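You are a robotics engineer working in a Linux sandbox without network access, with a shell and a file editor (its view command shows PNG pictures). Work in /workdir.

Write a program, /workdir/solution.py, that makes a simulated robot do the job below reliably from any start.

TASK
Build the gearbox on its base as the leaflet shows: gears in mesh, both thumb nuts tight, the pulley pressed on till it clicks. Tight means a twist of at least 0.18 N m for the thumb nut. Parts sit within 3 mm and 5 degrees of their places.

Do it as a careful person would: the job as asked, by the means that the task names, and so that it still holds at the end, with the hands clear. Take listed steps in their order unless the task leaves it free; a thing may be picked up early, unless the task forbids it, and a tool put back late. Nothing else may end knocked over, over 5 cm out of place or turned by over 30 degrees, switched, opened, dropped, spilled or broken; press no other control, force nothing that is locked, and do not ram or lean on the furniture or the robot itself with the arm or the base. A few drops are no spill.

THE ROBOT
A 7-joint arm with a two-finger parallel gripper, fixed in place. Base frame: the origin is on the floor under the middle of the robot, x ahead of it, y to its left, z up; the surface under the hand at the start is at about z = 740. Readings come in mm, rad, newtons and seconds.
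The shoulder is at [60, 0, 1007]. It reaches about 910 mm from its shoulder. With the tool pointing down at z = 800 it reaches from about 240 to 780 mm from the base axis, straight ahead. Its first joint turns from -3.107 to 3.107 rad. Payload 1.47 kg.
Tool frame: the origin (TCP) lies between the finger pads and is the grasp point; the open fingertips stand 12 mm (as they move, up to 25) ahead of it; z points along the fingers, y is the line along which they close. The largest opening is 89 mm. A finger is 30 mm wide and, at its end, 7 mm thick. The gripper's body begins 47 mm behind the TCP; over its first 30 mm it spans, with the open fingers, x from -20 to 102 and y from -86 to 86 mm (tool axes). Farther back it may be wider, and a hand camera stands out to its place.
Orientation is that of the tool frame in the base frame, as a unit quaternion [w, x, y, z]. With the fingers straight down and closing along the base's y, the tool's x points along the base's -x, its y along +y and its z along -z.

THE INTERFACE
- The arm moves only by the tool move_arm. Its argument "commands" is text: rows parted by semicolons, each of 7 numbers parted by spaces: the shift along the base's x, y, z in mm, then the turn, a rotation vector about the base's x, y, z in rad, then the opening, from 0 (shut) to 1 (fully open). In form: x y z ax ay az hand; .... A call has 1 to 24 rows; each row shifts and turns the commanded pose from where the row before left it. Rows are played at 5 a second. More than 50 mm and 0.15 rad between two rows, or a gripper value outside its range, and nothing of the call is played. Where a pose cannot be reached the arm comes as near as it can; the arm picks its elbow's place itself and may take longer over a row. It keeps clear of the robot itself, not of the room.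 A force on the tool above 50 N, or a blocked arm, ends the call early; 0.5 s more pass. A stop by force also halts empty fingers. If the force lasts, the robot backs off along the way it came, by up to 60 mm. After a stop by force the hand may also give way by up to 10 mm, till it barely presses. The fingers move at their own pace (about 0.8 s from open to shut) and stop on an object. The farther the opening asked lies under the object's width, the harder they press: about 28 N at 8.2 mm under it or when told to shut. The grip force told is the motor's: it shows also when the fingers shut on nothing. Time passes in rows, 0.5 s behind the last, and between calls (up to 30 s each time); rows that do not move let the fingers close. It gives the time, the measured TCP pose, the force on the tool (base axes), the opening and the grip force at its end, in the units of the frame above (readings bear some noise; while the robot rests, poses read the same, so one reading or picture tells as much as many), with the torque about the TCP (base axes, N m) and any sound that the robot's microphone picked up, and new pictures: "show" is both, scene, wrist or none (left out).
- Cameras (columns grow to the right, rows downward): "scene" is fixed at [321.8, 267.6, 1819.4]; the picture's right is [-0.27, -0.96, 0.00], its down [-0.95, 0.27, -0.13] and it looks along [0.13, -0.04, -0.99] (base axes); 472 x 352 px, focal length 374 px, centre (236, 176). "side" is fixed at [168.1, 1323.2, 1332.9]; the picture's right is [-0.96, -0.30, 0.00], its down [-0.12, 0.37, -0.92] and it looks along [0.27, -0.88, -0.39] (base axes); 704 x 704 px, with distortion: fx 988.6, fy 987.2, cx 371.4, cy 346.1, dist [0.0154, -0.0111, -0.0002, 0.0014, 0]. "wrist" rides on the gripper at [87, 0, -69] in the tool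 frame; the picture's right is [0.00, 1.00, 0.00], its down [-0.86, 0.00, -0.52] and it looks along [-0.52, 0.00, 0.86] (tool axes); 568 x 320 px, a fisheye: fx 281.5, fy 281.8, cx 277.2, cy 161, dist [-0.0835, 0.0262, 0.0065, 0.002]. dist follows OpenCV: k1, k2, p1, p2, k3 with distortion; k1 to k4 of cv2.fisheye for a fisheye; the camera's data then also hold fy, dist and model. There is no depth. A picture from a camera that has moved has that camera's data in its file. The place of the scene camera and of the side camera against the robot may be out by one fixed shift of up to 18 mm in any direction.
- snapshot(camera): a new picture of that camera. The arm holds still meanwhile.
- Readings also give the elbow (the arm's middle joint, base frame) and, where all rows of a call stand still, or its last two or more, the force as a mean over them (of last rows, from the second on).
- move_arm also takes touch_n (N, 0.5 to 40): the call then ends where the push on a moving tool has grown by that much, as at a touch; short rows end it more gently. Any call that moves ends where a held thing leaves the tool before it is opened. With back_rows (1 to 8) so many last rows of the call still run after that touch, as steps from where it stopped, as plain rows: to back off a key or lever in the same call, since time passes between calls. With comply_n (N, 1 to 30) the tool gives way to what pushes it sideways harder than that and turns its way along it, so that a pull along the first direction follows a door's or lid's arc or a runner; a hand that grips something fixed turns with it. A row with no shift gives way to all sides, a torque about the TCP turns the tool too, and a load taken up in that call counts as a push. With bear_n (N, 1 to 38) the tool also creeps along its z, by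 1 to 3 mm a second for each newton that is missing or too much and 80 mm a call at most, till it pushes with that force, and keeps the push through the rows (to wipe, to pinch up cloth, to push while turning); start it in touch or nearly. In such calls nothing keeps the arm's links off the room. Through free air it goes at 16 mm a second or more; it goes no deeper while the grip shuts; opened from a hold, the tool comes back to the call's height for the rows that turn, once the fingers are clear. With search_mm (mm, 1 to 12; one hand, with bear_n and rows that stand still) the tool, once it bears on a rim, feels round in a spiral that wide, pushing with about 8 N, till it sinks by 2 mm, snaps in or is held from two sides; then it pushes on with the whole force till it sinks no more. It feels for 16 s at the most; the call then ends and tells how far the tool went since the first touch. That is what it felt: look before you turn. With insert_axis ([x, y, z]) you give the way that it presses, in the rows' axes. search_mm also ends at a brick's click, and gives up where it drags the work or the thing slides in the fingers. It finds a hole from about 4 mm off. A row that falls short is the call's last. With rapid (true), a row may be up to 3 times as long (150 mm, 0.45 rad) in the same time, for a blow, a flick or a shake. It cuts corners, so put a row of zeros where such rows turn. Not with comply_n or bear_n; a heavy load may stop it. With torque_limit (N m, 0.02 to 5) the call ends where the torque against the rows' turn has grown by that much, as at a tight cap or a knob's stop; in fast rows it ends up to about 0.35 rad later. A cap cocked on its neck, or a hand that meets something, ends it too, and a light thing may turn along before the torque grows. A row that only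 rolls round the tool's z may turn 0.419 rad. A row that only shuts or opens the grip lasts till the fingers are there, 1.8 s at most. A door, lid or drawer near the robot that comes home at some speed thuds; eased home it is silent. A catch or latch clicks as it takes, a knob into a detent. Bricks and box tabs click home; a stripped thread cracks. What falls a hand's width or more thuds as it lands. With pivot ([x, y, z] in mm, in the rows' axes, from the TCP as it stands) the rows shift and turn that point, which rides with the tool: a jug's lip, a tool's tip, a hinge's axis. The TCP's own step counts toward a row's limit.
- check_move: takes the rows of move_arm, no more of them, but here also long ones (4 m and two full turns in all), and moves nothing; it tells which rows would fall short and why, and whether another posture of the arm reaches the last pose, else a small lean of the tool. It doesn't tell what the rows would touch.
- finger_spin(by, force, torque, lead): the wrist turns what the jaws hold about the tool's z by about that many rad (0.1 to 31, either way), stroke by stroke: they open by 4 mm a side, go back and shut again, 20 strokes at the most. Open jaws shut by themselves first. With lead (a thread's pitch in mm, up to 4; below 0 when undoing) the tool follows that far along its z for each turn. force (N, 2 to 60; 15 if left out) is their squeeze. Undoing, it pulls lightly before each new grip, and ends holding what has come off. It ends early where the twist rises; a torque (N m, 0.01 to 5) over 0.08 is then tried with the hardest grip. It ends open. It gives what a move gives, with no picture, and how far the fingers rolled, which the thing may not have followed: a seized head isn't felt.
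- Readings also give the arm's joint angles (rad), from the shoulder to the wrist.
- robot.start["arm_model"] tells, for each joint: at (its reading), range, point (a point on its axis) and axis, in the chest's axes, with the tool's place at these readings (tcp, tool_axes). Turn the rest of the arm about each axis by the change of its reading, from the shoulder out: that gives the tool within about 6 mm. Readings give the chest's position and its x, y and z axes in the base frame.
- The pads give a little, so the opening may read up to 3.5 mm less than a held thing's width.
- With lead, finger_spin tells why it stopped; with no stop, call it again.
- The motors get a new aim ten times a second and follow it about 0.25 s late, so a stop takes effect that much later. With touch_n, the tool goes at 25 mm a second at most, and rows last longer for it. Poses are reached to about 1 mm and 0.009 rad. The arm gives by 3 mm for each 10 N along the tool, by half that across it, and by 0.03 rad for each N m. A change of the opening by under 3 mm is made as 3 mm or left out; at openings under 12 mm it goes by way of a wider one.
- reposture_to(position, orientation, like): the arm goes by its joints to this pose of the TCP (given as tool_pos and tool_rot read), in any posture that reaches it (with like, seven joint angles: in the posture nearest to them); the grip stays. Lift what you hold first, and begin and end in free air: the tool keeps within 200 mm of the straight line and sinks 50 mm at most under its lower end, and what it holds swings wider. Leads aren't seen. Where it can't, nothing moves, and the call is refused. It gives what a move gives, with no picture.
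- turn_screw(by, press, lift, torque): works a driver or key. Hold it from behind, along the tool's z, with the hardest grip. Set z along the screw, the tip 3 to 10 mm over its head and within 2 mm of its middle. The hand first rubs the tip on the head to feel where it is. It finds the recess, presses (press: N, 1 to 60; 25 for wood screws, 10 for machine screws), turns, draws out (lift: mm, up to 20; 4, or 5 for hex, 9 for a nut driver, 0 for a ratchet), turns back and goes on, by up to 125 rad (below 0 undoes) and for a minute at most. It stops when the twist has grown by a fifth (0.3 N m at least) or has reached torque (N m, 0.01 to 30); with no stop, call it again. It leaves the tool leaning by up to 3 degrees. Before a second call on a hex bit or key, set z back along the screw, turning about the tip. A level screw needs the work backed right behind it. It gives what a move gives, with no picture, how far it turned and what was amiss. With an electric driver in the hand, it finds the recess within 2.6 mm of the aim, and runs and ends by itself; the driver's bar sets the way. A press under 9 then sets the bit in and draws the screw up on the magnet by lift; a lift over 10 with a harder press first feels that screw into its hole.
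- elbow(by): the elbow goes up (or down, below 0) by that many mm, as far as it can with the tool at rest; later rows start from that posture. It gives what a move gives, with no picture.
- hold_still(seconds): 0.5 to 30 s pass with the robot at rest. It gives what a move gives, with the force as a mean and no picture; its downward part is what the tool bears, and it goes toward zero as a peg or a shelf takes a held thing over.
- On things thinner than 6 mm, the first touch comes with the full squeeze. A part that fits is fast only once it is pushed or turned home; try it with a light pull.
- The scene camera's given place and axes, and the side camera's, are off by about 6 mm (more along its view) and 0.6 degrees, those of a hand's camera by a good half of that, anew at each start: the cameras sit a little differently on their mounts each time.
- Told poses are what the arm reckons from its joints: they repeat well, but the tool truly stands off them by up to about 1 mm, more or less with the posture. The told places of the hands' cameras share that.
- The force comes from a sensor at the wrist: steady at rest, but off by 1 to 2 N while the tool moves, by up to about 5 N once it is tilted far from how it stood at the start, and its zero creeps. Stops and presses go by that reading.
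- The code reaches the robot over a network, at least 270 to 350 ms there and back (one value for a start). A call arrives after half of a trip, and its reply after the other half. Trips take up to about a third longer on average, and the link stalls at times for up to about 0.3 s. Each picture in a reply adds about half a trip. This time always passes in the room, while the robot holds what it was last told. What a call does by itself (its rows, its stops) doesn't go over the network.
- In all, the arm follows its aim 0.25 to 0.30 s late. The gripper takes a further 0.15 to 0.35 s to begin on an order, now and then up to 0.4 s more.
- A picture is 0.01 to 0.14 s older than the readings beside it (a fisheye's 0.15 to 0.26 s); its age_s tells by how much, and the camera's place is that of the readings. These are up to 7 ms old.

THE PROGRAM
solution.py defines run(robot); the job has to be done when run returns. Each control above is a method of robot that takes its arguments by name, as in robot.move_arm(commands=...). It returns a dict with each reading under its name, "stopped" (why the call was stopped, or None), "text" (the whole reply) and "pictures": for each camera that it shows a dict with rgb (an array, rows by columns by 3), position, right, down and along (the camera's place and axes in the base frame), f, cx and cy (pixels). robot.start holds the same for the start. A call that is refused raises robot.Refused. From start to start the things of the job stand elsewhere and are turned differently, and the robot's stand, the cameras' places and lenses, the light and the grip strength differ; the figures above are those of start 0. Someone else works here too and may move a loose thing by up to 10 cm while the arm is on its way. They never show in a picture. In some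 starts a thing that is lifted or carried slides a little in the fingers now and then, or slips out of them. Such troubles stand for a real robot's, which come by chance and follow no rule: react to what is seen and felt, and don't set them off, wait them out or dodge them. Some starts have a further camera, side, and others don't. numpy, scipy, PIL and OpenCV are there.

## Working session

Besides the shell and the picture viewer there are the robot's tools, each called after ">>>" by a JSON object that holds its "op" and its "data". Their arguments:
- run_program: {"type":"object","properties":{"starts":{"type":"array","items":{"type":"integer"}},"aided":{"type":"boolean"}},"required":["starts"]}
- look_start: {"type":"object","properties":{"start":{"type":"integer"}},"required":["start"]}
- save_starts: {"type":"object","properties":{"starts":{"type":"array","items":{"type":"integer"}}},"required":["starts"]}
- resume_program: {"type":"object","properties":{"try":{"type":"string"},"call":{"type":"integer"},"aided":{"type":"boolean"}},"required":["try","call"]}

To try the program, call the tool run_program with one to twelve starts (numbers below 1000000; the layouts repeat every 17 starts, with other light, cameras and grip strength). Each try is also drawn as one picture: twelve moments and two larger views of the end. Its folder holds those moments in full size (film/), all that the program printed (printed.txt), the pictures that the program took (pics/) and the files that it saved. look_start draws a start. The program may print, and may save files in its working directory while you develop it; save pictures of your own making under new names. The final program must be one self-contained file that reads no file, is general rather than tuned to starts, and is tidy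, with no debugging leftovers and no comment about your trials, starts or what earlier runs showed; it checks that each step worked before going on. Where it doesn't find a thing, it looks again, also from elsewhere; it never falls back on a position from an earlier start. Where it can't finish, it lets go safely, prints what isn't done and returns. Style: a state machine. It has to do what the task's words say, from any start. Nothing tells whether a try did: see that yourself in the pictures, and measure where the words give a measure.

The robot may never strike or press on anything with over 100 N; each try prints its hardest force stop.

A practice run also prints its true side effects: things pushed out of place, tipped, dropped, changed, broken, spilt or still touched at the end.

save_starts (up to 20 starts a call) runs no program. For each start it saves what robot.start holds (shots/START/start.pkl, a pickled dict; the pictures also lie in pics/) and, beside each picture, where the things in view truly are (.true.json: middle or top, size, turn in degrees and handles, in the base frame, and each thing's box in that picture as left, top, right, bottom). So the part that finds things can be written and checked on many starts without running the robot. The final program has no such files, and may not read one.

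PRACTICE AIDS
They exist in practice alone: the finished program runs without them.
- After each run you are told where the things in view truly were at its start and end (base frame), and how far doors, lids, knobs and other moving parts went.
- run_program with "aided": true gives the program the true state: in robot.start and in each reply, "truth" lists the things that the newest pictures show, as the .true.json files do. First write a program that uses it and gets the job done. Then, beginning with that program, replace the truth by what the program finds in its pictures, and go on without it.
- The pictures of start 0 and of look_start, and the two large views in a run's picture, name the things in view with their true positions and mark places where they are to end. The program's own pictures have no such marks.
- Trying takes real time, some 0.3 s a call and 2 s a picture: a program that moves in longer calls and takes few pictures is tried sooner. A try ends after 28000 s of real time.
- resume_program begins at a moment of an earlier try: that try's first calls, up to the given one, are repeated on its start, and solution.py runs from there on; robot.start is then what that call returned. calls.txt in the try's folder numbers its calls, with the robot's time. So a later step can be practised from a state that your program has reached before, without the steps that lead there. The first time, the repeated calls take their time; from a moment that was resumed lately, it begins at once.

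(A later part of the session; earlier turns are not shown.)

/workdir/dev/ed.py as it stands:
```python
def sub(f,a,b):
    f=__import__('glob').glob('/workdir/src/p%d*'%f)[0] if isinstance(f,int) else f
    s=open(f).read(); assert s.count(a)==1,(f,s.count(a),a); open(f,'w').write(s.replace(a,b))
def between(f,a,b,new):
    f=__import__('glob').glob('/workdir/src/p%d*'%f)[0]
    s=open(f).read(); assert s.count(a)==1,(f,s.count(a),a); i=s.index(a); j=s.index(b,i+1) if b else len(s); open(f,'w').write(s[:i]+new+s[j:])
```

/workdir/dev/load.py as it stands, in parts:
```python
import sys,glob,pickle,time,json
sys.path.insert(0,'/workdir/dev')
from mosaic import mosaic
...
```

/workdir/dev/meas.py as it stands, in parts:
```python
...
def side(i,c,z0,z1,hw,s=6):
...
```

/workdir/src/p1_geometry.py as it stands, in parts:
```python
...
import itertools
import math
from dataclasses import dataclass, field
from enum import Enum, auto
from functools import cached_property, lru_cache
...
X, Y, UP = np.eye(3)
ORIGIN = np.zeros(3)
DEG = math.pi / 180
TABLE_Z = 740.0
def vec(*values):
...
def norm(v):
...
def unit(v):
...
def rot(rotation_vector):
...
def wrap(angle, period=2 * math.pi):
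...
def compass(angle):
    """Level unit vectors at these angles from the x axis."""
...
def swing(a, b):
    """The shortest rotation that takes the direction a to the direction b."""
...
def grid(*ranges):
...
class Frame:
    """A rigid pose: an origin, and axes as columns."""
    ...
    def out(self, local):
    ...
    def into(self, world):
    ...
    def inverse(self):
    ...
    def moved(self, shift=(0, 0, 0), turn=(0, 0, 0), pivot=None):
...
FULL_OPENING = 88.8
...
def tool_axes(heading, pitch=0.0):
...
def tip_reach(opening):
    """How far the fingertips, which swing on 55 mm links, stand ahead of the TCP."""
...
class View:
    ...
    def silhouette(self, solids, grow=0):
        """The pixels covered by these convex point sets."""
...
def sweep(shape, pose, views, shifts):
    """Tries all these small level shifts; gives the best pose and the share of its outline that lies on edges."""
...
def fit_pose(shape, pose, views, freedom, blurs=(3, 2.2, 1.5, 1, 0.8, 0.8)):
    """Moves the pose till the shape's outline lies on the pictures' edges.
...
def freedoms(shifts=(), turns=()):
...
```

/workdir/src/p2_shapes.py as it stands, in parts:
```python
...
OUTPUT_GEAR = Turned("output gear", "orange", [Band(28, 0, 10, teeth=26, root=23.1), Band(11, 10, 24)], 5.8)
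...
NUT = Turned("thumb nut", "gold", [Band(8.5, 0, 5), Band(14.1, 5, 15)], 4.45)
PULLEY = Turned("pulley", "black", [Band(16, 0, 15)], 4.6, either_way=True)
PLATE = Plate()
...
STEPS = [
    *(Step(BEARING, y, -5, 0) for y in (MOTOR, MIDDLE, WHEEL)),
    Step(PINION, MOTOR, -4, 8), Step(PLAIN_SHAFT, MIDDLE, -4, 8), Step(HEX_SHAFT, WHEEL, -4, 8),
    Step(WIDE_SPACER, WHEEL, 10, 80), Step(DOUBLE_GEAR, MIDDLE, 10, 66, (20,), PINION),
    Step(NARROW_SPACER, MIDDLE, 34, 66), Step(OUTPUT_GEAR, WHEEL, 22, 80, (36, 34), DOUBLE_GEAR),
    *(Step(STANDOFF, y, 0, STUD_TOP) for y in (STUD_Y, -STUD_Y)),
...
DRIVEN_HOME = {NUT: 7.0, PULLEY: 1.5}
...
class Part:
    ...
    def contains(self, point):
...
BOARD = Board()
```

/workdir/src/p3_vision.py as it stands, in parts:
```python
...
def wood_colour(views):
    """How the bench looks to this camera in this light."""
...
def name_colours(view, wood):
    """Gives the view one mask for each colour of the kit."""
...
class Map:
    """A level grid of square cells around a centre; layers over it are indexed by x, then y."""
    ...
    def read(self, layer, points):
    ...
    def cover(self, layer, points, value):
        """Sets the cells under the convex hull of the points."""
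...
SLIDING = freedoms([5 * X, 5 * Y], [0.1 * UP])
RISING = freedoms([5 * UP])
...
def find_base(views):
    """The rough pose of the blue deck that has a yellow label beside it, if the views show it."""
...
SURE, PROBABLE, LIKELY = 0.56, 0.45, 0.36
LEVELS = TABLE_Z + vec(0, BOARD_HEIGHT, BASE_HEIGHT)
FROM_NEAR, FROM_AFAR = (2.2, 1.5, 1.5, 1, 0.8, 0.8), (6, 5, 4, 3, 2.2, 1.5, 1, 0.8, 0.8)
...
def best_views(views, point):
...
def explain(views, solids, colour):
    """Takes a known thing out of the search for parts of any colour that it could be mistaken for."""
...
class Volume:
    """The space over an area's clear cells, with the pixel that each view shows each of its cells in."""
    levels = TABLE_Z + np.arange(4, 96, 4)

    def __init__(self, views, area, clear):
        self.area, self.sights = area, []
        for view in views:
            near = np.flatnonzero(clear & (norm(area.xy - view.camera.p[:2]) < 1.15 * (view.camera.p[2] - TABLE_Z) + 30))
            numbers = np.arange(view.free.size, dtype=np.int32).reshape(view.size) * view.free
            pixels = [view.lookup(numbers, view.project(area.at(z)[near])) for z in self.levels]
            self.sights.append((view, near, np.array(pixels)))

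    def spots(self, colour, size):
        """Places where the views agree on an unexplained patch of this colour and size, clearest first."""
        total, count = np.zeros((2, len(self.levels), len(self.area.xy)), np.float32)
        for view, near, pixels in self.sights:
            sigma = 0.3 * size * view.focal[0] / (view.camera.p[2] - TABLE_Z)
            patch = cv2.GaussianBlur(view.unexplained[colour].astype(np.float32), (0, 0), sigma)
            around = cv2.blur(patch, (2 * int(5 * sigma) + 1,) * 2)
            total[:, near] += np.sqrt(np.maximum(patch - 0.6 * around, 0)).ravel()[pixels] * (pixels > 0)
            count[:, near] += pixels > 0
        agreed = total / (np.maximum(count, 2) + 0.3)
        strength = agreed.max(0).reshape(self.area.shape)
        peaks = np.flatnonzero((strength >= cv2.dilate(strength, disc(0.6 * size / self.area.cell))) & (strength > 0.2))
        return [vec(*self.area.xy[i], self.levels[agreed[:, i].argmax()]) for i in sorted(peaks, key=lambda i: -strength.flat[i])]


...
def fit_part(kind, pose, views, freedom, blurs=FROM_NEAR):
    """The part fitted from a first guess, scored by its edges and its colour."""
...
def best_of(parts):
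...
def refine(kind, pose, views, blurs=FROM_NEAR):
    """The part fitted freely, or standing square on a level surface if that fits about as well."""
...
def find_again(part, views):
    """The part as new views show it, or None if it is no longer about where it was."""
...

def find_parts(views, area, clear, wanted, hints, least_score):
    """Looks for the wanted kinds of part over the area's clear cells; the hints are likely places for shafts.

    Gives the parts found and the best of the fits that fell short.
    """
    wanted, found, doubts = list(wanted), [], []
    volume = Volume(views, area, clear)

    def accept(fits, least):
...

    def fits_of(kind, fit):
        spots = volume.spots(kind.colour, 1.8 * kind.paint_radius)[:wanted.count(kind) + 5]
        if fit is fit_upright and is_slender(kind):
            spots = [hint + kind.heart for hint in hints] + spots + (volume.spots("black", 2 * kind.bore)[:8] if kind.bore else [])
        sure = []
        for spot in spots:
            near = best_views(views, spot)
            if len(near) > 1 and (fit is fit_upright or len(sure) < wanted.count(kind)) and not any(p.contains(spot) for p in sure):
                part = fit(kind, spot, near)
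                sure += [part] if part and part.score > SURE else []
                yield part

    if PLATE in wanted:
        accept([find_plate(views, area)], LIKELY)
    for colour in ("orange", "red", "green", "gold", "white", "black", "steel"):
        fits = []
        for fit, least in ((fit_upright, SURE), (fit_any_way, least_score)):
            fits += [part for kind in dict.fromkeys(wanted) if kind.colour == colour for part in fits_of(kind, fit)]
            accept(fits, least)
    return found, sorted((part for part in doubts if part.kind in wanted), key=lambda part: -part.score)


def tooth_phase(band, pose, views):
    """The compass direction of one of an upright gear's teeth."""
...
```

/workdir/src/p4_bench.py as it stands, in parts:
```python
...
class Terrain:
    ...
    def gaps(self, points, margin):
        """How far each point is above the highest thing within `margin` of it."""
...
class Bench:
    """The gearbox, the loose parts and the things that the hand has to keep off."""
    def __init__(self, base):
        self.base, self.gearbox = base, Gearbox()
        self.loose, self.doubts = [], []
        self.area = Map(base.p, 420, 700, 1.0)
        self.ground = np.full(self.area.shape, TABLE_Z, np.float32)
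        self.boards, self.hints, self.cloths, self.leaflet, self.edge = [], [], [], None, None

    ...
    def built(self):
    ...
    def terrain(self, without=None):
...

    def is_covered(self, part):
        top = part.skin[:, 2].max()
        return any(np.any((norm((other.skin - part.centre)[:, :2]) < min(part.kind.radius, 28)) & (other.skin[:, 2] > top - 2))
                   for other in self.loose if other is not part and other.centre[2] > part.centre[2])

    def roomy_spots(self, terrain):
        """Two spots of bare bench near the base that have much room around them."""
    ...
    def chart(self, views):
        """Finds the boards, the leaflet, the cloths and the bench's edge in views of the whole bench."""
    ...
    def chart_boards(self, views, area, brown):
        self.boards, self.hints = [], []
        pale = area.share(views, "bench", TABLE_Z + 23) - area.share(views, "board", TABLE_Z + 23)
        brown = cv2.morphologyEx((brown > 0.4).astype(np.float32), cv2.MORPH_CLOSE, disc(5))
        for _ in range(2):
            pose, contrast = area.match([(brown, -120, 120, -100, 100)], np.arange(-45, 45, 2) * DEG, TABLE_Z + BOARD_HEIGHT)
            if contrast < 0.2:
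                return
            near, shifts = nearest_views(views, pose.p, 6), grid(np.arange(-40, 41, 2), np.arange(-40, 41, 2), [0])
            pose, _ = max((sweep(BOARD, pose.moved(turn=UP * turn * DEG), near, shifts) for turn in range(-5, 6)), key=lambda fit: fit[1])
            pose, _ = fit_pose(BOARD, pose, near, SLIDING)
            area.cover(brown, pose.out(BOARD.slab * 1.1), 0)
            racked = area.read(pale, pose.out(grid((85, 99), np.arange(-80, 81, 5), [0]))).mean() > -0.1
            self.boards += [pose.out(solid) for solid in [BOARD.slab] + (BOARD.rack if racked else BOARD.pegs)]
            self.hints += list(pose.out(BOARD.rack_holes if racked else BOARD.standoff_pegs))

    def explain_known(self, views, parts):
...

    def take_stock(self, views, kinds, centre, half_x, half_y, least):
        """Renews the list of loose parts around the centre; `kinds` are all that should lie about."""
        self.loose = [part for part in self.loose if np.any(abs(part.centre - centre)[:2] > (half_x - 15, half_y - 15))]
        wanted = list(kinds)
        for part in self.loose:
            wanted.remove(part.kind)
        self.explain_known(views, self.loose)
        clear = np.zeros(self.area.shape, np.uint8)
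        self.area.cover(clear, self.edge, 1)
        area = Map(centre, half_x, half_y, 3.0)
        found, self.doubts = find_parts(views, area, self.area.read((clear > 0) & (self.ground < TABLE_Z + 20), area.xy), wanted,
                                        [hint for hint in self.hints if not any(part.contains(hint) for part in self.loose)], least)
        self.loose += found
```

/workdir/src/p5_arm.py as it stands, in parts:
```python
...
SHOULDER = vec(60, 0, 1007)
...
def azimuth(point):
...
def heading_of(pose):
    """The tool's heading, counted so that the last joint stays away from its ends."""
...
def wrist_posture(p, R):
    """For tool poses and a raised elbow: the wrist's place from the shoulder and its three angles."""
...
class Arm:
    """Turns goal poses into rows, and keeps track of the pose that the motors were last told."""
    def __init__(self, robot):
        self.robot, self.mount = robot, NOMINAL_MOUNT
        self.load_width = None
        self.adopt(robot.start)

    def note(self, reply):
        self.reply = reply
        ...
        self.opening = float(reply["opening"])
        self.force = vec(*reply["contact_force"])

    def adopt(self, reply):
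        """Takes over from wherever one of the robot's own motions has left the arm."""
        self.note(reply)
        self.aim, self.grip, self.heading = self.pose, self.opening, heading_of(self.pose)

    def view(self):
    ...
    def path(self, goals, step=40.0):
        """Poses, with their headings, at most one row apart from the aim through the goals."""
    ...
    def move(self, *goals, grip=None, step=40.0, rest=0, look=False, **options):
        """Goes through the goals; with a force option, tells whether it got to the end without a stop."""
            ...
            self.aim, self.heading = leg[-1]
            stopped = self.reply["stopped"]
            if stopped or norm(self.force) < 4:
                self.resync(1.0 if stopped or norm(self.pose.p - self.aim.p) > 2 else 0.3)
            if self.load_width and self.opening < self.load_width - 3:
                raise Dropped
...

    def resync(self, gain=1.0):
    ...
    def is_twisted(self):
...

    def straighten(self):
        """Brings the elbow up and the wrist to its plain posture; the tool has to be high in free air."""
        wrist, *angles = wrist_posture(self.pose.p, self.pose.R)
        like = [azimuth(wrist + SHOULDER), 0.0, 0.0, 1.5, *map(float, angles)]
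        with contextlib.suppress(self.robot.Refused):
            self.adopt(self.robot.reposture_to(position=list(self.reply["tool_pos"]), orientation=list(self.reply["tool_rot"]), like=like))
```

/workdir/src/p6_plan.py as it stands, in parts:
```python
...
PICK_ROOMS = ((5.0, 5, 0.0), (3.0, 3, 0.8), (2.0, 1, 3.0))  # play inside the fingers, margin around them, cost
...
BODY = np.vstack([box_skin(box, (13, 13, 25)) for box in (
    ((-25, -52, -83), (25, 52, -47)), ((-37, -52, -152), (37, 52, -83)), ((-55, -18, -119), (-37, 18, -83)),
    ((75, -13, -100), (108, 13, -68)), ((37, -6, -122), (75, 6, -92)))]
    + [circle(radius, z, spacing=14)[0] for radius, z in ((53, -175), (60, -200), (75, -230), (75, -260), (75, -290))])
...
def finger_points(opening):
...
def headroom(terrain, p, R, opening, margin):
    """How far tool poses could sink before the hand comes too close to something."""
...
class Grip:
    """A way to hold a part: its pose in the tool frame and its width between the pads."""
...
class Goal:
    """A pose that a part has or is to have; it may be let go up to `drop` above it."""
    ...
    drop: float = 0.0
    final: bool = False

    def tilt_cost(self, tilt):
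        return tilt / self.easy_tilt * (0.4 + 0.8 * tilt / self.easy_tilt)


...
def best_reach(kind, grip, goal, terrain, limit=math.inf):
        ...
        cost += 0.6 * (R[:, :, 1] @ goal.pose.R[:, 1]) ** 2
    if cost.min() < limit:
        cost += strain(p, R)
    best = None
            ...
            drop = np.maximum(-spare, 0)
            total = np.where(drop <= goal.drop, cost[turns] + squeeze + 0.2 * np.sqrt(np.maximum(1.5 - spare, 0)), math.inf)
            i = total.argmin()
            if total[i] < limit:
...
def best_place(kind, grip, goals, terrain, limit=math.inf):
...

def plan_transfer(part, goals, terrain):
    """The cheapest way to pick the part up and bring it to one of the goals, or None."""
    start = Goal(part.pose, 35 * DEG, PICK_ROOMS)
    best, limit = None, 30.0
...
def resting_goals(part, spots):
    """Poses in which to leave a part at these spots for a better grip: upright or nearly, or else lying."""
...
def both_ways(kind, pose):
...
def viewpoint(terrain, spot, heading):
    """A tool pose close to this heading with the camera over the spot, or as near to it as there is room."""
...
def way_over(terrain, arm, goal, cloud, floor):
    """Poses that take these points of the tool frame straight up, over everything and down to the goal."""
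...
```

```bash
cd /workdir/dev; mkdir -p ../bak; cp -r ../src ../bak/src_a; cat > /tmp/e.py <<'E'
import sys; sys.path.insert(0,'/workdir/dev')
from ed import *
# ---- vision
between(3,'def find_parts(','    def fits_of','''def find_parts(views, area, clear, wanted, hints, levels_at, least_score):
    """Looks for the wanted kinds of part over the area's clear cells; the hints are likely places for shafts."""
    wanted, found = list(wanted), []
    volume = Volume(views, area, clear)

    def accept(fits, least):
        for part in sorted(filter(None, fits), key=lambda fit: -fit.score):
            if part.kind in wanted and part.score > least and not any(part.contains(p.centre) or p.contains(part.centre) for p in found):
                wanted.remove(part.kind)
                found.append(part)
                explain(views, part.solids, part.kind.colour)

''')
sub(3,'part = fit(kind, spot, near)','part = fit(kind, spot, near, levels_at(spot))')
sub(3,'    return found, sorted((part for part in doubts if part.kind in wanted), key=lambda part: -part.score)','    return found')
sub(3,'levels = TABLE_Z + np.arange(4, 96, 4)','levels = TABLE_Z + np.arange(4, 112, 4)')
# ---- bench
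sub(4,'self.loose, self.doubts = [], []','self.loose = []')
sub(4,'''            self.boards += [pose.out(solid) for solid in [BOARD.slab] + (BOARD.rack if racked else BOARD.pegs)]
''','''            self.boards += [pose.out(solid) for solid in [BOARD.slab] + (BOARD.rack if racked else BOARD.rails)]
            for peg, place in () if racked else BOARD.pegs:
                found, _ = sweep(peg, pose @ place, best_views(views, pose.out(place.p)), shifts[norm(shifts) < 25] / 2)
                self.boards += Part(peg, found).solids
''')
sub(4,'''    def is_covered(self, part):''','''    def over_base(self, points, margin):
        return np.any(np.all(abs(self.base.into(points))[..., :2] < vec(28, 93) + margin, -1))

    def levels_at(self, spot):
        """The heights that a part may rest at: the gearbox has ledges all the way up."""
        return np.r_[LEVELS, self.base.p[2] + np.arange(9, 82, 9)] if self.over_base(spot, 25) else LEVELS

    def is_covered(self, part):''')
between(4,'    def take_stock(',None,'''    def missing(self, kinds):
        return list((Counter(kinds) - Counter(part.kind for part in self.loose)).elements())

    def take_stock(self, views, kinds, centre, half_x, half_y, least):
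        """Checks the loose parts around the centre and looks for those of `kinds` that are missing."""
        for part in [part for part in self.loose if np.all(abs(part.centre - centre)[:2] < (half_x - 15, half_y - 15))]:
            if refine(part.kind, part.pose, best_views(views, part.centre)).score < max(LIKELY, 0.7 * part.score):
                self.loose.remove(part)
        self.explain_known(views, self.loose)
        clear = np.zeros(self.area.shape, np.uint8)
        self.area.cover(clear, self.edge, 1)
        area, hints = Map(centre, half_x, half_y, 3.0), [hint for hint in self.hints if not any(part.contains(hint) for part in self.loose)]
        self.loose += find_parts(views, area, self.area.read((clear > 0) & (self.ground < TABLE_Z + 20), area.xy), self.missing(kinds),
                                 hints, self.levels_at, least)
''')
sub(1,'import math\n','import math\nfrom collections import Counter\n')
# ---- arm
sub(5,'''        self.load_width = None
        self.adopt''','''        self.load_width, self.sounds = None, []
        self.adopt''')
sub(5,'''        self.force = vec(*reply["contact_force"])
''','''        self.force, self.twist = vec(*reply["contact_force"]), reply["torque"][2]
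        self.sounds += [reply["heard"]] if reply.get("heard") else []
''')
sub(5,'''        self.aim, self.grip, self.heading = self.pose, self.opening, heading_of(self.pose)
''','''        self.aim, self.grip, self.heading = self.pose, self.opening, azimuth(self.pose.p) - reply["joint angles"][6]
        self.resync()
''')
sub(5,'''            stopped = self.reply["stopped"]
            if stopped or norm(self.force) < 4:
                self.resync(1.0 if stopped or norm(self.pose.p - self.aim.p) > 2 else 0.3)
''','''            shortfall = norm(self.pose.p - self.aim.p)
            stopped = self.reply["stopped"] or shortfall > 20
            if stopped or norm(self.force) < 4:
                self.resync(1.0 if stopped or shortfall > 2 else 0.3)
''')
between(5,'    def straighten(',None,'''    def straighten(self):
        """Brings the elbow up and the wrist to its plain posture; the tool has to be high in free air."""
        with contextlib.suppress(self.robot.Refused):
            self.adopt(self.robot.elbow(by=300))
            if self.is_twisted():
                wrist, *angles = wrist_posture(self.pose.p, self.pose.R)
                like = [azimuth(wrist + SHOULDER), 0.0, 0.0, 1.5, *map(float, angles)]
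                self.adopt(self.robot.reposture_to(position=list(self.reply["tool_pos"]), orientation=list(self.reply["tool_rot"]), like=like))
                self.adopt(self.robot.elbow(by=300))
''')
# ---- plan
sub(6,'''    final: bool = False

''','''    final: bool = False
    snags: tuple = ()  # tool poses that have failed

''')
sub(6,'''    if cost.min() < limit:
''','''    for snag in goal.snags:
        cost += 2.5 * np.exp(-(norm(p - snag.p) / 30) ** 2 - (norm(np.cross(R[:, :, 1], snag.R[:, 1])) / 0.35) ** 2
                             - (norm(R[:, :, 2] - snag.axis) / 0.7) ** 2)
    if cost.min() < limit:
''')
sub(6,'''            total = np.where(drop <= goal.drop, cost[turns] + squeeze + 0.2 * np.sqrt(np.maximum(1.5 - spare, 0)), math.inf)
''','''            tightness = 0.2 * np.sqrt(np.maximum(1.5 - spare, 0)) + 0.25 * np.clip(1 - spare / 14, 0, 1)
            total = np.where(drop <= goal.drop, cost[turns] + squeeze + tightness, math.inf)
''')
sub(6,'def plan_transfer(part, goals, terrain):','def plan_transfer(part, goals, terrain, snags):')
sub(6,'Goal(part.pose, 35 * DEG, PICK_ROOMS)','Goal(part.pose, 35 * DEG, PICK_ROOMS, snags=snags)')
E
python3 /tmp/e.py; cat > ../src/p7_build.py <<'E'


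# ---------------------------------------------------------------- the state machine

OVERVIEWS = ((470, 50), (450, -200), (430, 280))
CALIBRATION_POSES = ((0, -60, 100, 90, 35), (-10, -25, 95, 125, 0), (25, 10, 115, 65, -15), (-10, 0, 95, 0, 0),
                     (25, -10, 115, -65, -15), (-10, 25, 95, -115, 0), (0, 60, 100, -90, 35))  # from the base; heading, pitch
CLEAR_Z = TABLE_Z + 108  # above every part
TIGHT = 0.18
MAX_ATTEMPTS, MAX_SURVEYS, MAX_HOPS = 14, 3, 14
HOPS = sorted((1.7 * vec(i + j / 2, 0.87 * j, 0) for i, j in grid(range(-6, 7), range(-6, 7))), key=lambda hop: norm(hop * (1, 2, 0)))


class State(Enum):
    CALIBRATE = auto()
    SURVEY = auto()
    SEARCH = auto()
    CHOOSE = auto()
    MEASURE = auto()
    APPROACH = auto()
    GRASP = auto()
    CARRY = auto()
    SET_DOWN = auto()
    ALIGN = auto()
    INSERT = auto()
    HOP = auto()
    MESH = auto()
    RELEASE = auto()
    VERIFY = auto()
    SPIN = auto()
    TIGHTEN = auto()
    PRESS = auto()
    ADVANCE = auto()
    RECOVER = auto()
    FINISH = auto()
    END = auto()


class Builder:
    """Each state is a method of the same name that does its work and names the next state."""

    def __init__(self, robot):
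        self.robot, self.arm = robot, Arm(robot)
        self.todo, self.flaws = list(STEPS), []
        self.bench = self.terrain = self.wood = None
        self.plan = self.grip = self.place = self.last_seen = self.mate_phase = None
        self.views, self.snags = [], []
        self.attempts = self.surveys = self.hops = 0
        self.offset, self.turn, self.lift, self.tare = ORIGIN, 0.0, 0.0, ORIGIN
        self.felt_seated = False

    def run(self):
        state, troubles = State.CALIBRATE, 0
        while state is not State.END:
            try:
                state = getattr(self, state.name.lower())()
            except Dropped:
                state = State.RECOVER
            except (Bumped, self.robot.Refused):
                troubles += 1
                state = State.RECOVER if troubles < MAX_ATTEMPTS else State.FINISH
        undone = self.flaws + [f"{step.kind.name} not fitted" for step in self.todo]
        print("Not done: " + ", ".join(undone) if undone else "The gearbox is built.")

    @property
    def step(self):
        return self.todo[0]

    @property
    def kinds_due(self):
        return [step.kind for step in self.todo]

    @property
    def kind(self):
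        return self.plan.part.kind

    def seat_at(self, height):
        return self.bench.base @ Frame(vec(0, self.step.y, height))

    def retry(self, state):
        self.attempts += 1
        return state if self.attempts <= MAX_ATTEMPTS else State.FINISH

    # ------------------------------------------------------------ getting about and looking

    def travel(self, goal, then=(), **options):
        """Goes to the goal over everything in between, a held part no higher than it has to be."""
        cloud = [BODY, finger_points(round(self.arm.opening))] + ([self.grip.held.out(self.kind.skin)] if self.grip else [])
        all_known = len(self.bench.loose) + 1 >= len(self.todo)
        floor = TABLE_Z if self.grip and all_known else CLEAR_Z
        return self.arm.move(*way_over(self.terrain, self.arm, goal, np.vstack(cloud), floor), *then, step=32, **options)

    def view(self):
        return name_colours(self.arm.view(), self.wood)

    def look_down(self, spots, heading=None):
        views = []
        for spot in spots:
            self.travel(viewpoint(self.terrain, spot, self.arm.heading if heading is None else heading), look=True)
            views.append(self.view())
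        return views

    def back_off(self, look=False):
        """Rises straight up with the fingers as they are, and opens them once they are clear."""
        arm = self.arm
        arm.move(arm.aim.moved(UP * max(10, CLEAR_Z - arm.pose.out(finger_points(round(arm.opening)))[:, 2].min())), step=15)
        arm.move(grip=FULL_OPENING, look=look)

    def let_go(self, opening):
        self.grip = self.arm.load_width = None
        self.arm.move(grip=opening)

    def refit_base(self, views):
        base, score = fit_pose(self.bench.gearbox, self.bench.base, views, SLIDING, FROM_AFAR)
        if score > 0.25:
            self.bench.base = base

    # ------------------------------------------------------------ finding things

    def calibrate(self):
        """Finds the base, then the camera's true seat on the hand, then the deck's height by touch."""
        arm = self.arm
        for x, y in OVERVIEWS:
            arm.move(Frame(vec(x, y, TABLE_Z + 280), tool_axes(0, 25 * DEG)), grip=FULL_OPENING)
            arm.straighten()
            arm.move(look=True)
            self.wood = wood_colour([arm.view()])
            base = find_base([self.view()])
            if base is None:
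                continue
            views = []
            for *offset, heading, pitch in CALIBRATION_POSES:
                arm.move(Frame(base.p + offset, tool_axes(heading * DEG, pitch * DEG)), look=True)
                views.append(arm.view())
            base, mount, score = calibrate(views, base)
            if score > 0.4:
                error = self.touch_deck(base)
                arm.mount = mount.moved(-UP * error)
                self.bench = Bench(Frame(base.p + UP * error, rot(UP * base.yaw)))
                self.terrain = self.bench.terrain()
                return State.SURVEY
        return State.FINISH

    def touch_deck(self, base):
        """How much higher the fingertips find the deck than the camera did."""
        arm = self.arm
        touch = Frame(base.p + UP * tip_reach(32), tool_axes(base.yaw - math.pi / 2))
        arm.move(touch.moved(UP * 80), touch.moved(UP * 5), grip=32)
        arm.move(touch.moved(UP * -4), step=0.6, touch_n=3)
        error = np.clip(arm.pose.p[2] - touch.p[2], -2, 2)
        self.back_off()
        return error

    def survey(self):
        """Looks over the whole bench, each time from somewhat different places."""
        if self.surveys >= MAX_SURVEYS:
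            return State.FINISH
        ys = np.arange(-400, 401, 100) + (0, 35, -35)[self.surveys]
        rows = [(-115 - 25 * self.surveys, y, 0) for y in ys] + [(45 + 25 * self.surveys, y, 0) for y in (ys[:-1] + 50)[::-1]]
        self.surveys += 1
        views = self.look_down(self.bench.base.p + rows, math.pi / 2)
        if not self.bench.boards:
            self.bench.chart(views)
        self.bench.take_stock(views, self.kinds_due, self.bench.base.p, 330, 560, LIKELY)
        self.terrain = self.bench.terrain()
        return State.CHOOSE

    def search(self):
        """Looks around the place where a part was last seen."""
        self.terrain = self.bench.terrain()
        views = self.look_down(self.last_seen + 80 * compass(np.arange(5) * 0.4 * math.pi + self.attempts))
        self.bench.take_stock(views, self.kinds_due, self.last_seen, 150, 150, PROBABLE)
        self.terrain = self.bench.terrain()
        return State.SURVEY if self.kind in self.bench.missing(self.kinds_due) and self.surveys < MAX_SURVEYS else State.CHOOSE

    # ------------------------------------------------------------ picking a part up

    def goals(self, part):
        """Where the part may go: to its seat if it is due, else to a spot on the bench."""
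        step, seats = self.step, []
        if part.kind is step.kind:
            drop = max(0.5, min((step.mouth, *step.ledges)) - step.seat - 4.5)
            seats = [Goal(way, 25 * DEG, drop=drop, final=True) for way in both_ways(part.kind, self.seat_at(step.seat))]
        return seats + resting_goals(part, self.bench.roomy_spots(self.terrain))

    def plan_for(self, part):
        return plan_transfer(part, self.goals(part), self.bench.terrain(without=part), self.snags)

    def best_plan(self):
        """The handiest of the parts that lie on the gearbox, else of those that are due, else of their neighbours."""
        bench = self.bench
        strays = [part for part in bench.loose if bench.over_base(part.skin, 5)]
        for wanted in filter(None, (strays, [part for part in bench.loose if part.kind is self.step.kind])):
            neighbours = sorted((part for part in bench.loose if part not in wanted), key=lambda part: norm(part.skin - wanted[0].centre).min())
            for parts in [wanted] + [[part] for part in neighbours[:3] if norm(part.skin - wanted[0].centre).min() < 80]:
                plans = list(filter(None, (self.plan_for(part) for part in parts if not bench.is_covered(part))))
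                if plans:
                    return min(plans, key=lambda plan: plan.cost - 2 * plan.part.score)
        return None

    def choose(self):
        self.terrain = self.bench.terrain()
        plan = self.best_plan()
        if plan is None:
            return State.SURVEY
        self.plan = plan
        if self.arm.is_twisted():
            self.travel(Frame(vec(*OVERVIEWS[0], TABLE_Z + 220), tool_axes(0, 25 * DEG)))
            self.arm.straighten()
        if self.step.mate:
            self.mate_phase = self.read_mate()
        return self.retry(State.MEASURE)

    def read_mate(self):
        mate = next(part for part in self.bench.built if part.kind is self.step.mate)
        band = [band for band in mate.kind.bands if band.teeth][-1]
        return tooth_phase(band, mate.pose, self.look_down(mate.pose.out([(-12, 0, 0), (12, 0, 0)])))

    def measure(self):
        """Looks at the part from above: it may have been moved."""
        part, heading = self.plan.part, heading_of(self.plan.pick.tool)
        self.last_seen = part.centre
        self.views = self.look_down(part.centre + 45 * compass(heading + vec(-1, 1) * math.pi / 2), heading)
        if part.pose.tilt > 0.01:
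            self.views += self.look_down([part.centre + 85 * compass(heading)], heading)
        self.bench.loose.remove(part)
        part = find_again(part, self.views)
        if part is None:
            return State.SEARCH
        self.bench.loose.append(part)
        plan = self.plan_for(part)
        self.plan = plan or self.plan
        return State.APPROACH if plan else State.CHOOSE

    def approach(self):
        """Comes close, ready to grip, and measures the part once more."""
        part, pick = self.plan.part, self.plan.pick
        self.terrain = self.bench.terrain()
        hover = pick.tool.moved(-pick.tool.axis * (tip_reach(pick.opening) + 14 - pick.tool.into(part.skin)[:, 2].min()))
        hover = hover.moved(UP * max(0, -headroom(self.terrain, hover.p, hover.R, pick.opening, 1)))
        self.travel(hover.moved(UP * max(0, CLEAR_Z + 35 - hover.p[2])), [hover], grip=pick.opening, look=True)
        closer = best_of(refine(part.kind, part.pose, self.views + [self.view()], blurs) for blurs in (FROM_NEAR, FROM_AFAR))
        if closer.score < 0.7 * part.score or norm(closer.centre - part.centre) > 4:
            self.back_off()
            return self.retry(State.MEASURE)
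        shift = Frame(closer.centre, swing(part.pose.axis, closer.pose.axis * np.sign(closer.pose.axis @ part.pose.axis)))
        pick.tool = (closer.pose @ part.pose.inverse() if part.kind is PLATE else shift @ Frame(-part.centre)) @ pick.tool
        return State.GRASP

    def grasp(self):
        arm, plan = self.arm, self.plan
        tool = plan.pick.tool
        lined_up = tool.moved(tool.axis * tool.into(arm.aim.p)[2])
        if not arm.move(lined_up, tool.moved(-tool.axis * 4), tool.moved(-tool.axis * 2), tool, touch_n=4):
            arm.move(tool, step=1, touch_n=3)
        if norm(arm.pose.p - tool.p) < 2.5:
            arm.move(grip=0)
            if abs(arm.opening - plan.grip.width) < 2.5:
                self.bench.loose.remove(plan.part)
                self.terrain = self.bench.terrain()
                held = plan.grip.held.moved(arm.pose.into(tool.p) * (1, 0, 1))
                self.grip, arm.load_width, self.hops = Grip(held, plan.grip.width), arm.opening, 0
                arm.move(arm.aim.moved(UP * 16), step=8)
                return State.CARRY
            arm.move(grip=plan.pick.opening)
        self.snags.append(tool)
        self.back_off()
        self.bench.loose.remove(plan.part)
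        return State.SEARCH

    def carry(self):
        """Brings the part over its seat or, if the grip does not allow that, over a free spot."""
        self.place = best_place(self.kind, self.grip, self.goals(self.plan.part), self.terrain)
        if self.place is None:
            return State.RECOVER
        load, final = (self.place.tool @ self.grip.held).out(self.kind.skin), self.place.goal.final
        height = max(-self.terrain.gaps(load, 1).min(), final * (self.step.mouth - self.step.seat))
        self.travel(self.place.tool.moved(UP * (height + 12)), look=final)
        return State.ALIGN if final else State.SET_DOWN

    def set_down(self):
        arm, place = self.arm, self.place
        arm.move(place.tool.moved(UP * -4), step=1.5, touch_n=3)
        pose = arm.pose @ self.grip.held
        self.let_go(place.opening + 4)
        self.back_off()
        self.bench.loose.append(Part(self.kind, pose, LIKELY))
        return State.CHOOSE

    # ------------------------------------------------------------ putting it in

    def align(self):
        """Looks whether the part has slid down in the fingers, and where the base now stands."""
        view, kind = self.view(), self.kind
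        expected, sag = view.tool @ self.grip.held, -unit(UP + view.tool.R @ self.plan.pick.tool.R[2])
        fits = [fit_part(kind, expected.moved(slide * sag), [view], freedoms([5 * sag, view.tool.R[:, 1]])) for slide in (0, 3, 6, 9)]
        seen = best_of(fits) if best_of(fits).score > max(0.3, 1.25 * fits[0].score) else fits[0]
        slide = (seen.centre - expected.out(kind.middle)) @ sag
        if slide > 1.5:
            self.grip.held = view.tool.inverse() @ expected.moved(slide * sag)
        self.offset, self.turn, self.lift, self.tare = ORIGIN, 0.0, 0.0, self.arm.force
        if self.step.mate:
            phase = tooth_phase(kind.bands[0], seen.pose, [view]) + wrap(heading_of(self.place.tool) - heading_of(view.tool))
            towards, teeth = self.bench.base.yaw - math.pi / 2, kind.bands[0].teeth
            self.turn = wrap(math.pi - 12 * (self.mate_phase - towards) - teeth * (phase - towards - math.pi)) / teeth
        view.free = view.free & ~view.silhouette(seen.solids, grow=4)
        self.refit_base([view])
        if kind is PLATE:
            self.turn = wrap(self.bench.base.yaw - (self.place.tool @ self.grip.held).yaw, math.pi)
        return State.INSERT

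    def tool_at(self, height):
        """The tool pose that has the part upright over its seat, with its foot at this height."""
        carried = self.place.tool @ self.grip.held
        upright = swing(carried.axis, self.place.goal.pose.axis) @ carried.R
        middle = self.seat_at(height).out(self.kind.middle) + self.offset
        return Frame(middle, rot(UP * self.turn) @ upright) @ Frame(-self.kind.middle) @ self.grip.held.inverse()

    def height(self):
        return self.arm.pose.p[2] - self.tool_at(0).p[2]

    def lower(self, goal, push):
        """Lifts the part if it has caught, then lowers it till it is stopped, slowly wherever it may catch."""
        heights, catches = [self.height() + self.lift] * 2, vec(self.step.mouth, self.step.seat, *self.step.ledges)
        while heights[-1] > goal:
            heights.append(max(goal, heights[-1] - np.clip(abs(catches - heights[-1]).min() - 2, 0.7, 40)))
        self.arm.move(self.arm.aim.moved(UP * self.lift), *map(self.tool_at, heights), touch_n=push)
        self.lift = 0.0
        return heights[0] - self.height()

    def insert(self):
        """Lowers the part onto its seat, giving way to what pushes it sideways."""
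        step = self.step
        goal = step.seat + self.place.drop
        for push in (3, 4, 5, 7, 9):
            progress = self.lower(goal - 0.3, push)
            height, sideways = self.height(), (self.arm.force - self.tare) * (1, 1, 0)
            self.felt_seated = height < goal + 1.5
            if self.felt_seated:
                return State.RELEASE
            if any(abs(height - ledge) < 1.5 for ledge in step.ledges):
                return State.MESH
            if norm(sideways) < 1 and (height > step.mouth - 1 or (progress < 0.5 and push > 4)):
                break
            self.offset = self.offset + 0.15 * sideways
        if height < min((step.mouth, *step.ledges)) - 2 and height < max(goal + 5, step.mouth - 10):
            return State.RELEASE
        return State.MESH if step.ledges and height < step.mouth - 10 else State.HOP

    def hop(self):
        """The part has met a rim: tries again a little to the side."""
        self.hops += 1
        self.offset, self.lift = rot(UP * self.arm.heading) @ HOPS[self.hops], 3.0
        return State.INSERT if self.hops <= MAX_HOPS else State.RECOVER

    def mesh(self):
        """Turns a gear on: pressed lightly on the hexagon till its flats drop in, or lifted off the other gear's teeth."""
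        self.hops += 1
        height, pitch = self.height(), 2 * math.pi / self.kind.bands[0].teeth
        way = -1 if self.turn > 0 else 1
        if self.kind is OUTPUT_GEAR and height > np.mean(self.step.ledges) - 0.3 and self.hops % 3:
            first = self.turn - way * pitch * round(2.5 - abs(self.turn) / pitch)
            poses = [self.tool_at(height + 3)]
            for self.turn, rise in [(first, 3), (first, -0.9)] + [(first + way * pitch * n / 4, -0.9) for n in range(1, 21)]:
                poses.append(self.tool_at(height + rise))
            self.arm.move(*poses)
        else:
            self.turn, self.lift = self.turn + 0.38 * pitch * (1 if self.turn < 2 * pitch else -9.5), 1.2
        return State.INSERT if self.hops <= MAX_HOPS else State.RECOVER

    def release(self):
        self.let_go(self.place.opening)
        self.back_off(look=True)
        return State.VERIFY

    def verify(self):
        """Looks whether the part sits at its seat; if it is caught higher up it counts as loose again."""
        step, bench = self.step, self.bench
        self.terrain, self.last_seen = bench.terrain(), self.seat_at(step.seat).p
        lowest, views = step.seat - DRIVEN_HOME.get(step.kind, 0), [self.view()]
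        for sides in ([], [-60, 60]) if self.felt_seated else ([-60, 60],):
            views += self.look_down([bench.base.out((x, step.y, 0)) for x in sides])
            if sides:
                self.refit_base(views)
            fits = [fit_part(step.kind, self.seat_at(height), views, RISING) for height in np.arange(lowest, step.mouth + 3, 3)]
            seated = best_of(fit for fit in fits if lowest - 3 < bench.base.into(fit.pose.p)[2] < step.seat + 2.5)
            other = refine(step.kind, best_of(fits).pose, views, FROM_AFAR) if sides else best_of(fits)
            if seated and seated.score > 0.25 and (seated.score > 0.8 * other.score or norm(seated.centre - other.centre) < 2.5):
                return {NUT: State.SPIN, PULLEY: State.PRESS}.get(step.kind, State.ADVANCE)
        if other.score < PROBABLE:
            return State.SEARCH
        bench.loose.append(other)
        return State.CHOOSE

    def over_seat(self, tips, opening):
        """The tool straight down over this step's seat, with the fingertips at this height."""
        return Frame(self.seat_at(tips + tip_reach(opening)).p, tool_axes(self.bench.base.yaw + math.pi / 2))

    def spin(self):
        """Runs the nut down its thread; one that binds at the start is cocked and is run back."""
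        arm, turns = self.arm, 0.0
        around = self.over_seat(66.3, 28)
        self.travel(around.moved(UP * 25), grip=38)
        while turns < 11 and (arm.move(around, step=4, touch_n=5) or arm.move(around, step=1, touch_n=5)):
            arm.adopt(self.robot.finger_spin(by=4 * math.pi, force=25, torque=0.25, lead=1.25))
            turns += arm.reply["fingers rolled"] / (2 * math.pi)
            if arm.reply["stopped"]:
                if turns > 3 or self.snags:
                    return State.TIGHTEN
                arm.adopt(self.robot.finger_spin(by=-2 * math.pi * (turns + 0.5), force=28))
                arm.move(grip=38)
                self.snags.append(around)
                break
        self.back_off(look=True)
        return self.retry(State.VERIFY)

    def tighten(self):
        """Twists the nut with the hardest grip till the fingers slip, and reads the twist that it has taken."""
        arm, twists = self.arm, []
        for _ in range(3):
            arm.move(self.over_seat(63.5, 28), grip=38, rest=2)
            zero = arm.twist
            arm.move(grip=0)
            arm.move(*(arm.aim.moved(turn=UP * -angle * DEG) for angle in range(5, 50, 5)))
            for _ in range(10):
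                twists.append(arm.twist - zero)
                if sum(twist > TIGHT + 0.03 for twist in twists) >= 2:
                    break
                arm.move(arm.aim.moved(turn=UP * -4 * DEG))
            arm.move(grip=38)
            if sorted(twists)[-2] > TIGHT + 0.015:
                break
        else:
            self.flaws.append(f"thumb nut twisted with {max(twists):.2f} N m only")
        self.back_off()
        return State.ADVANCE

    def press(self):
        """Presses the pulley down with the fingertips on both sides of the shaft till it clicks."""
        arm = self.arm
        on_top = self.over_seat(self.step.seat + PULLEY.height, 14)
        self.travel(on_top.moved(UP * 15), grip=14)
        arm.move(on_top.moved(UP * -1), step=1.5, touch_n=3)
        for push in (14, 20, 26, 32, 38):
            if not self.has_clicked():
                arm.move(rest=8, bear_n=push)
        arm.resync()
        self.back_off(look=True)
        return State.ADVANCE if self.has_clicked() else self.retry(State.VERIFY)

    def has_clicked(self):
        return any("snap" in sound or "click" in sound for sound in self.arm.sounds)

    def advance(self):
        step = self.todo.pop(0)
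        self.bench.gearbox.parts.append(Part(step.kind, Frame(vec(0, step.y, step.seat - DRIVEN_HOME.get(step.kind, 0)))))
        self.attempts = self.surveys = 0
        self.snags, self.arm.sounds = [], []
        return State.CHOOSE if self.todo else State.FINISH

    # ------------------------------------------------------------ trouble and the end

    def recover(self):
        """Gets the hand empty and clear; a part that it still holds is laid on the bench."""
        arm, grip = self.arm, self.grip
        if self.plan is None:
            arm.move(arm.aim.moved(UP * max(1, TABLE_Z + 250 - arm.aim.p[2])))
            arm.straighten()
            return State.CALIBRATE
        if grip and arm.opening > arm.load_width - 3:
            self.place = best_place(self.kind, grip, [goal for goal in self.goals(self.plan.part) if not goal.final], self.terrain)
            self.place = self.place or self.plan.pick
            self.travel(self.place.tool.moved(UP * 20))
            return State.SET_DOWN
        self.last_seen, self.felt_seated = (arm.pose @ grip.held).out(self.kind.middle) if grip else arm.pose.p, False
        at_seat = bool(grip) and self.kind is self.step.kind and norm((self.last_seen - self.seat_at(0).p)[:2]) < 10
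        self.let_go(min(arm.opening + 8, FULL_OPENING))
        self.back_off(look=at_seat)
        return State.VERIFY if at_seat else State.SEARCH

    def finish(self):
        with contextlib.suppress(Bumped, self.robot.Refused):
            self.let_go(min(self.arm.opening + 8, FULL_OPENING))
            self.arm.move(self.arm.aim.moved(UP * 80))
        return State.END


def run(robot):
    Builder(robot).run()
E
```

```text
(no output)
```

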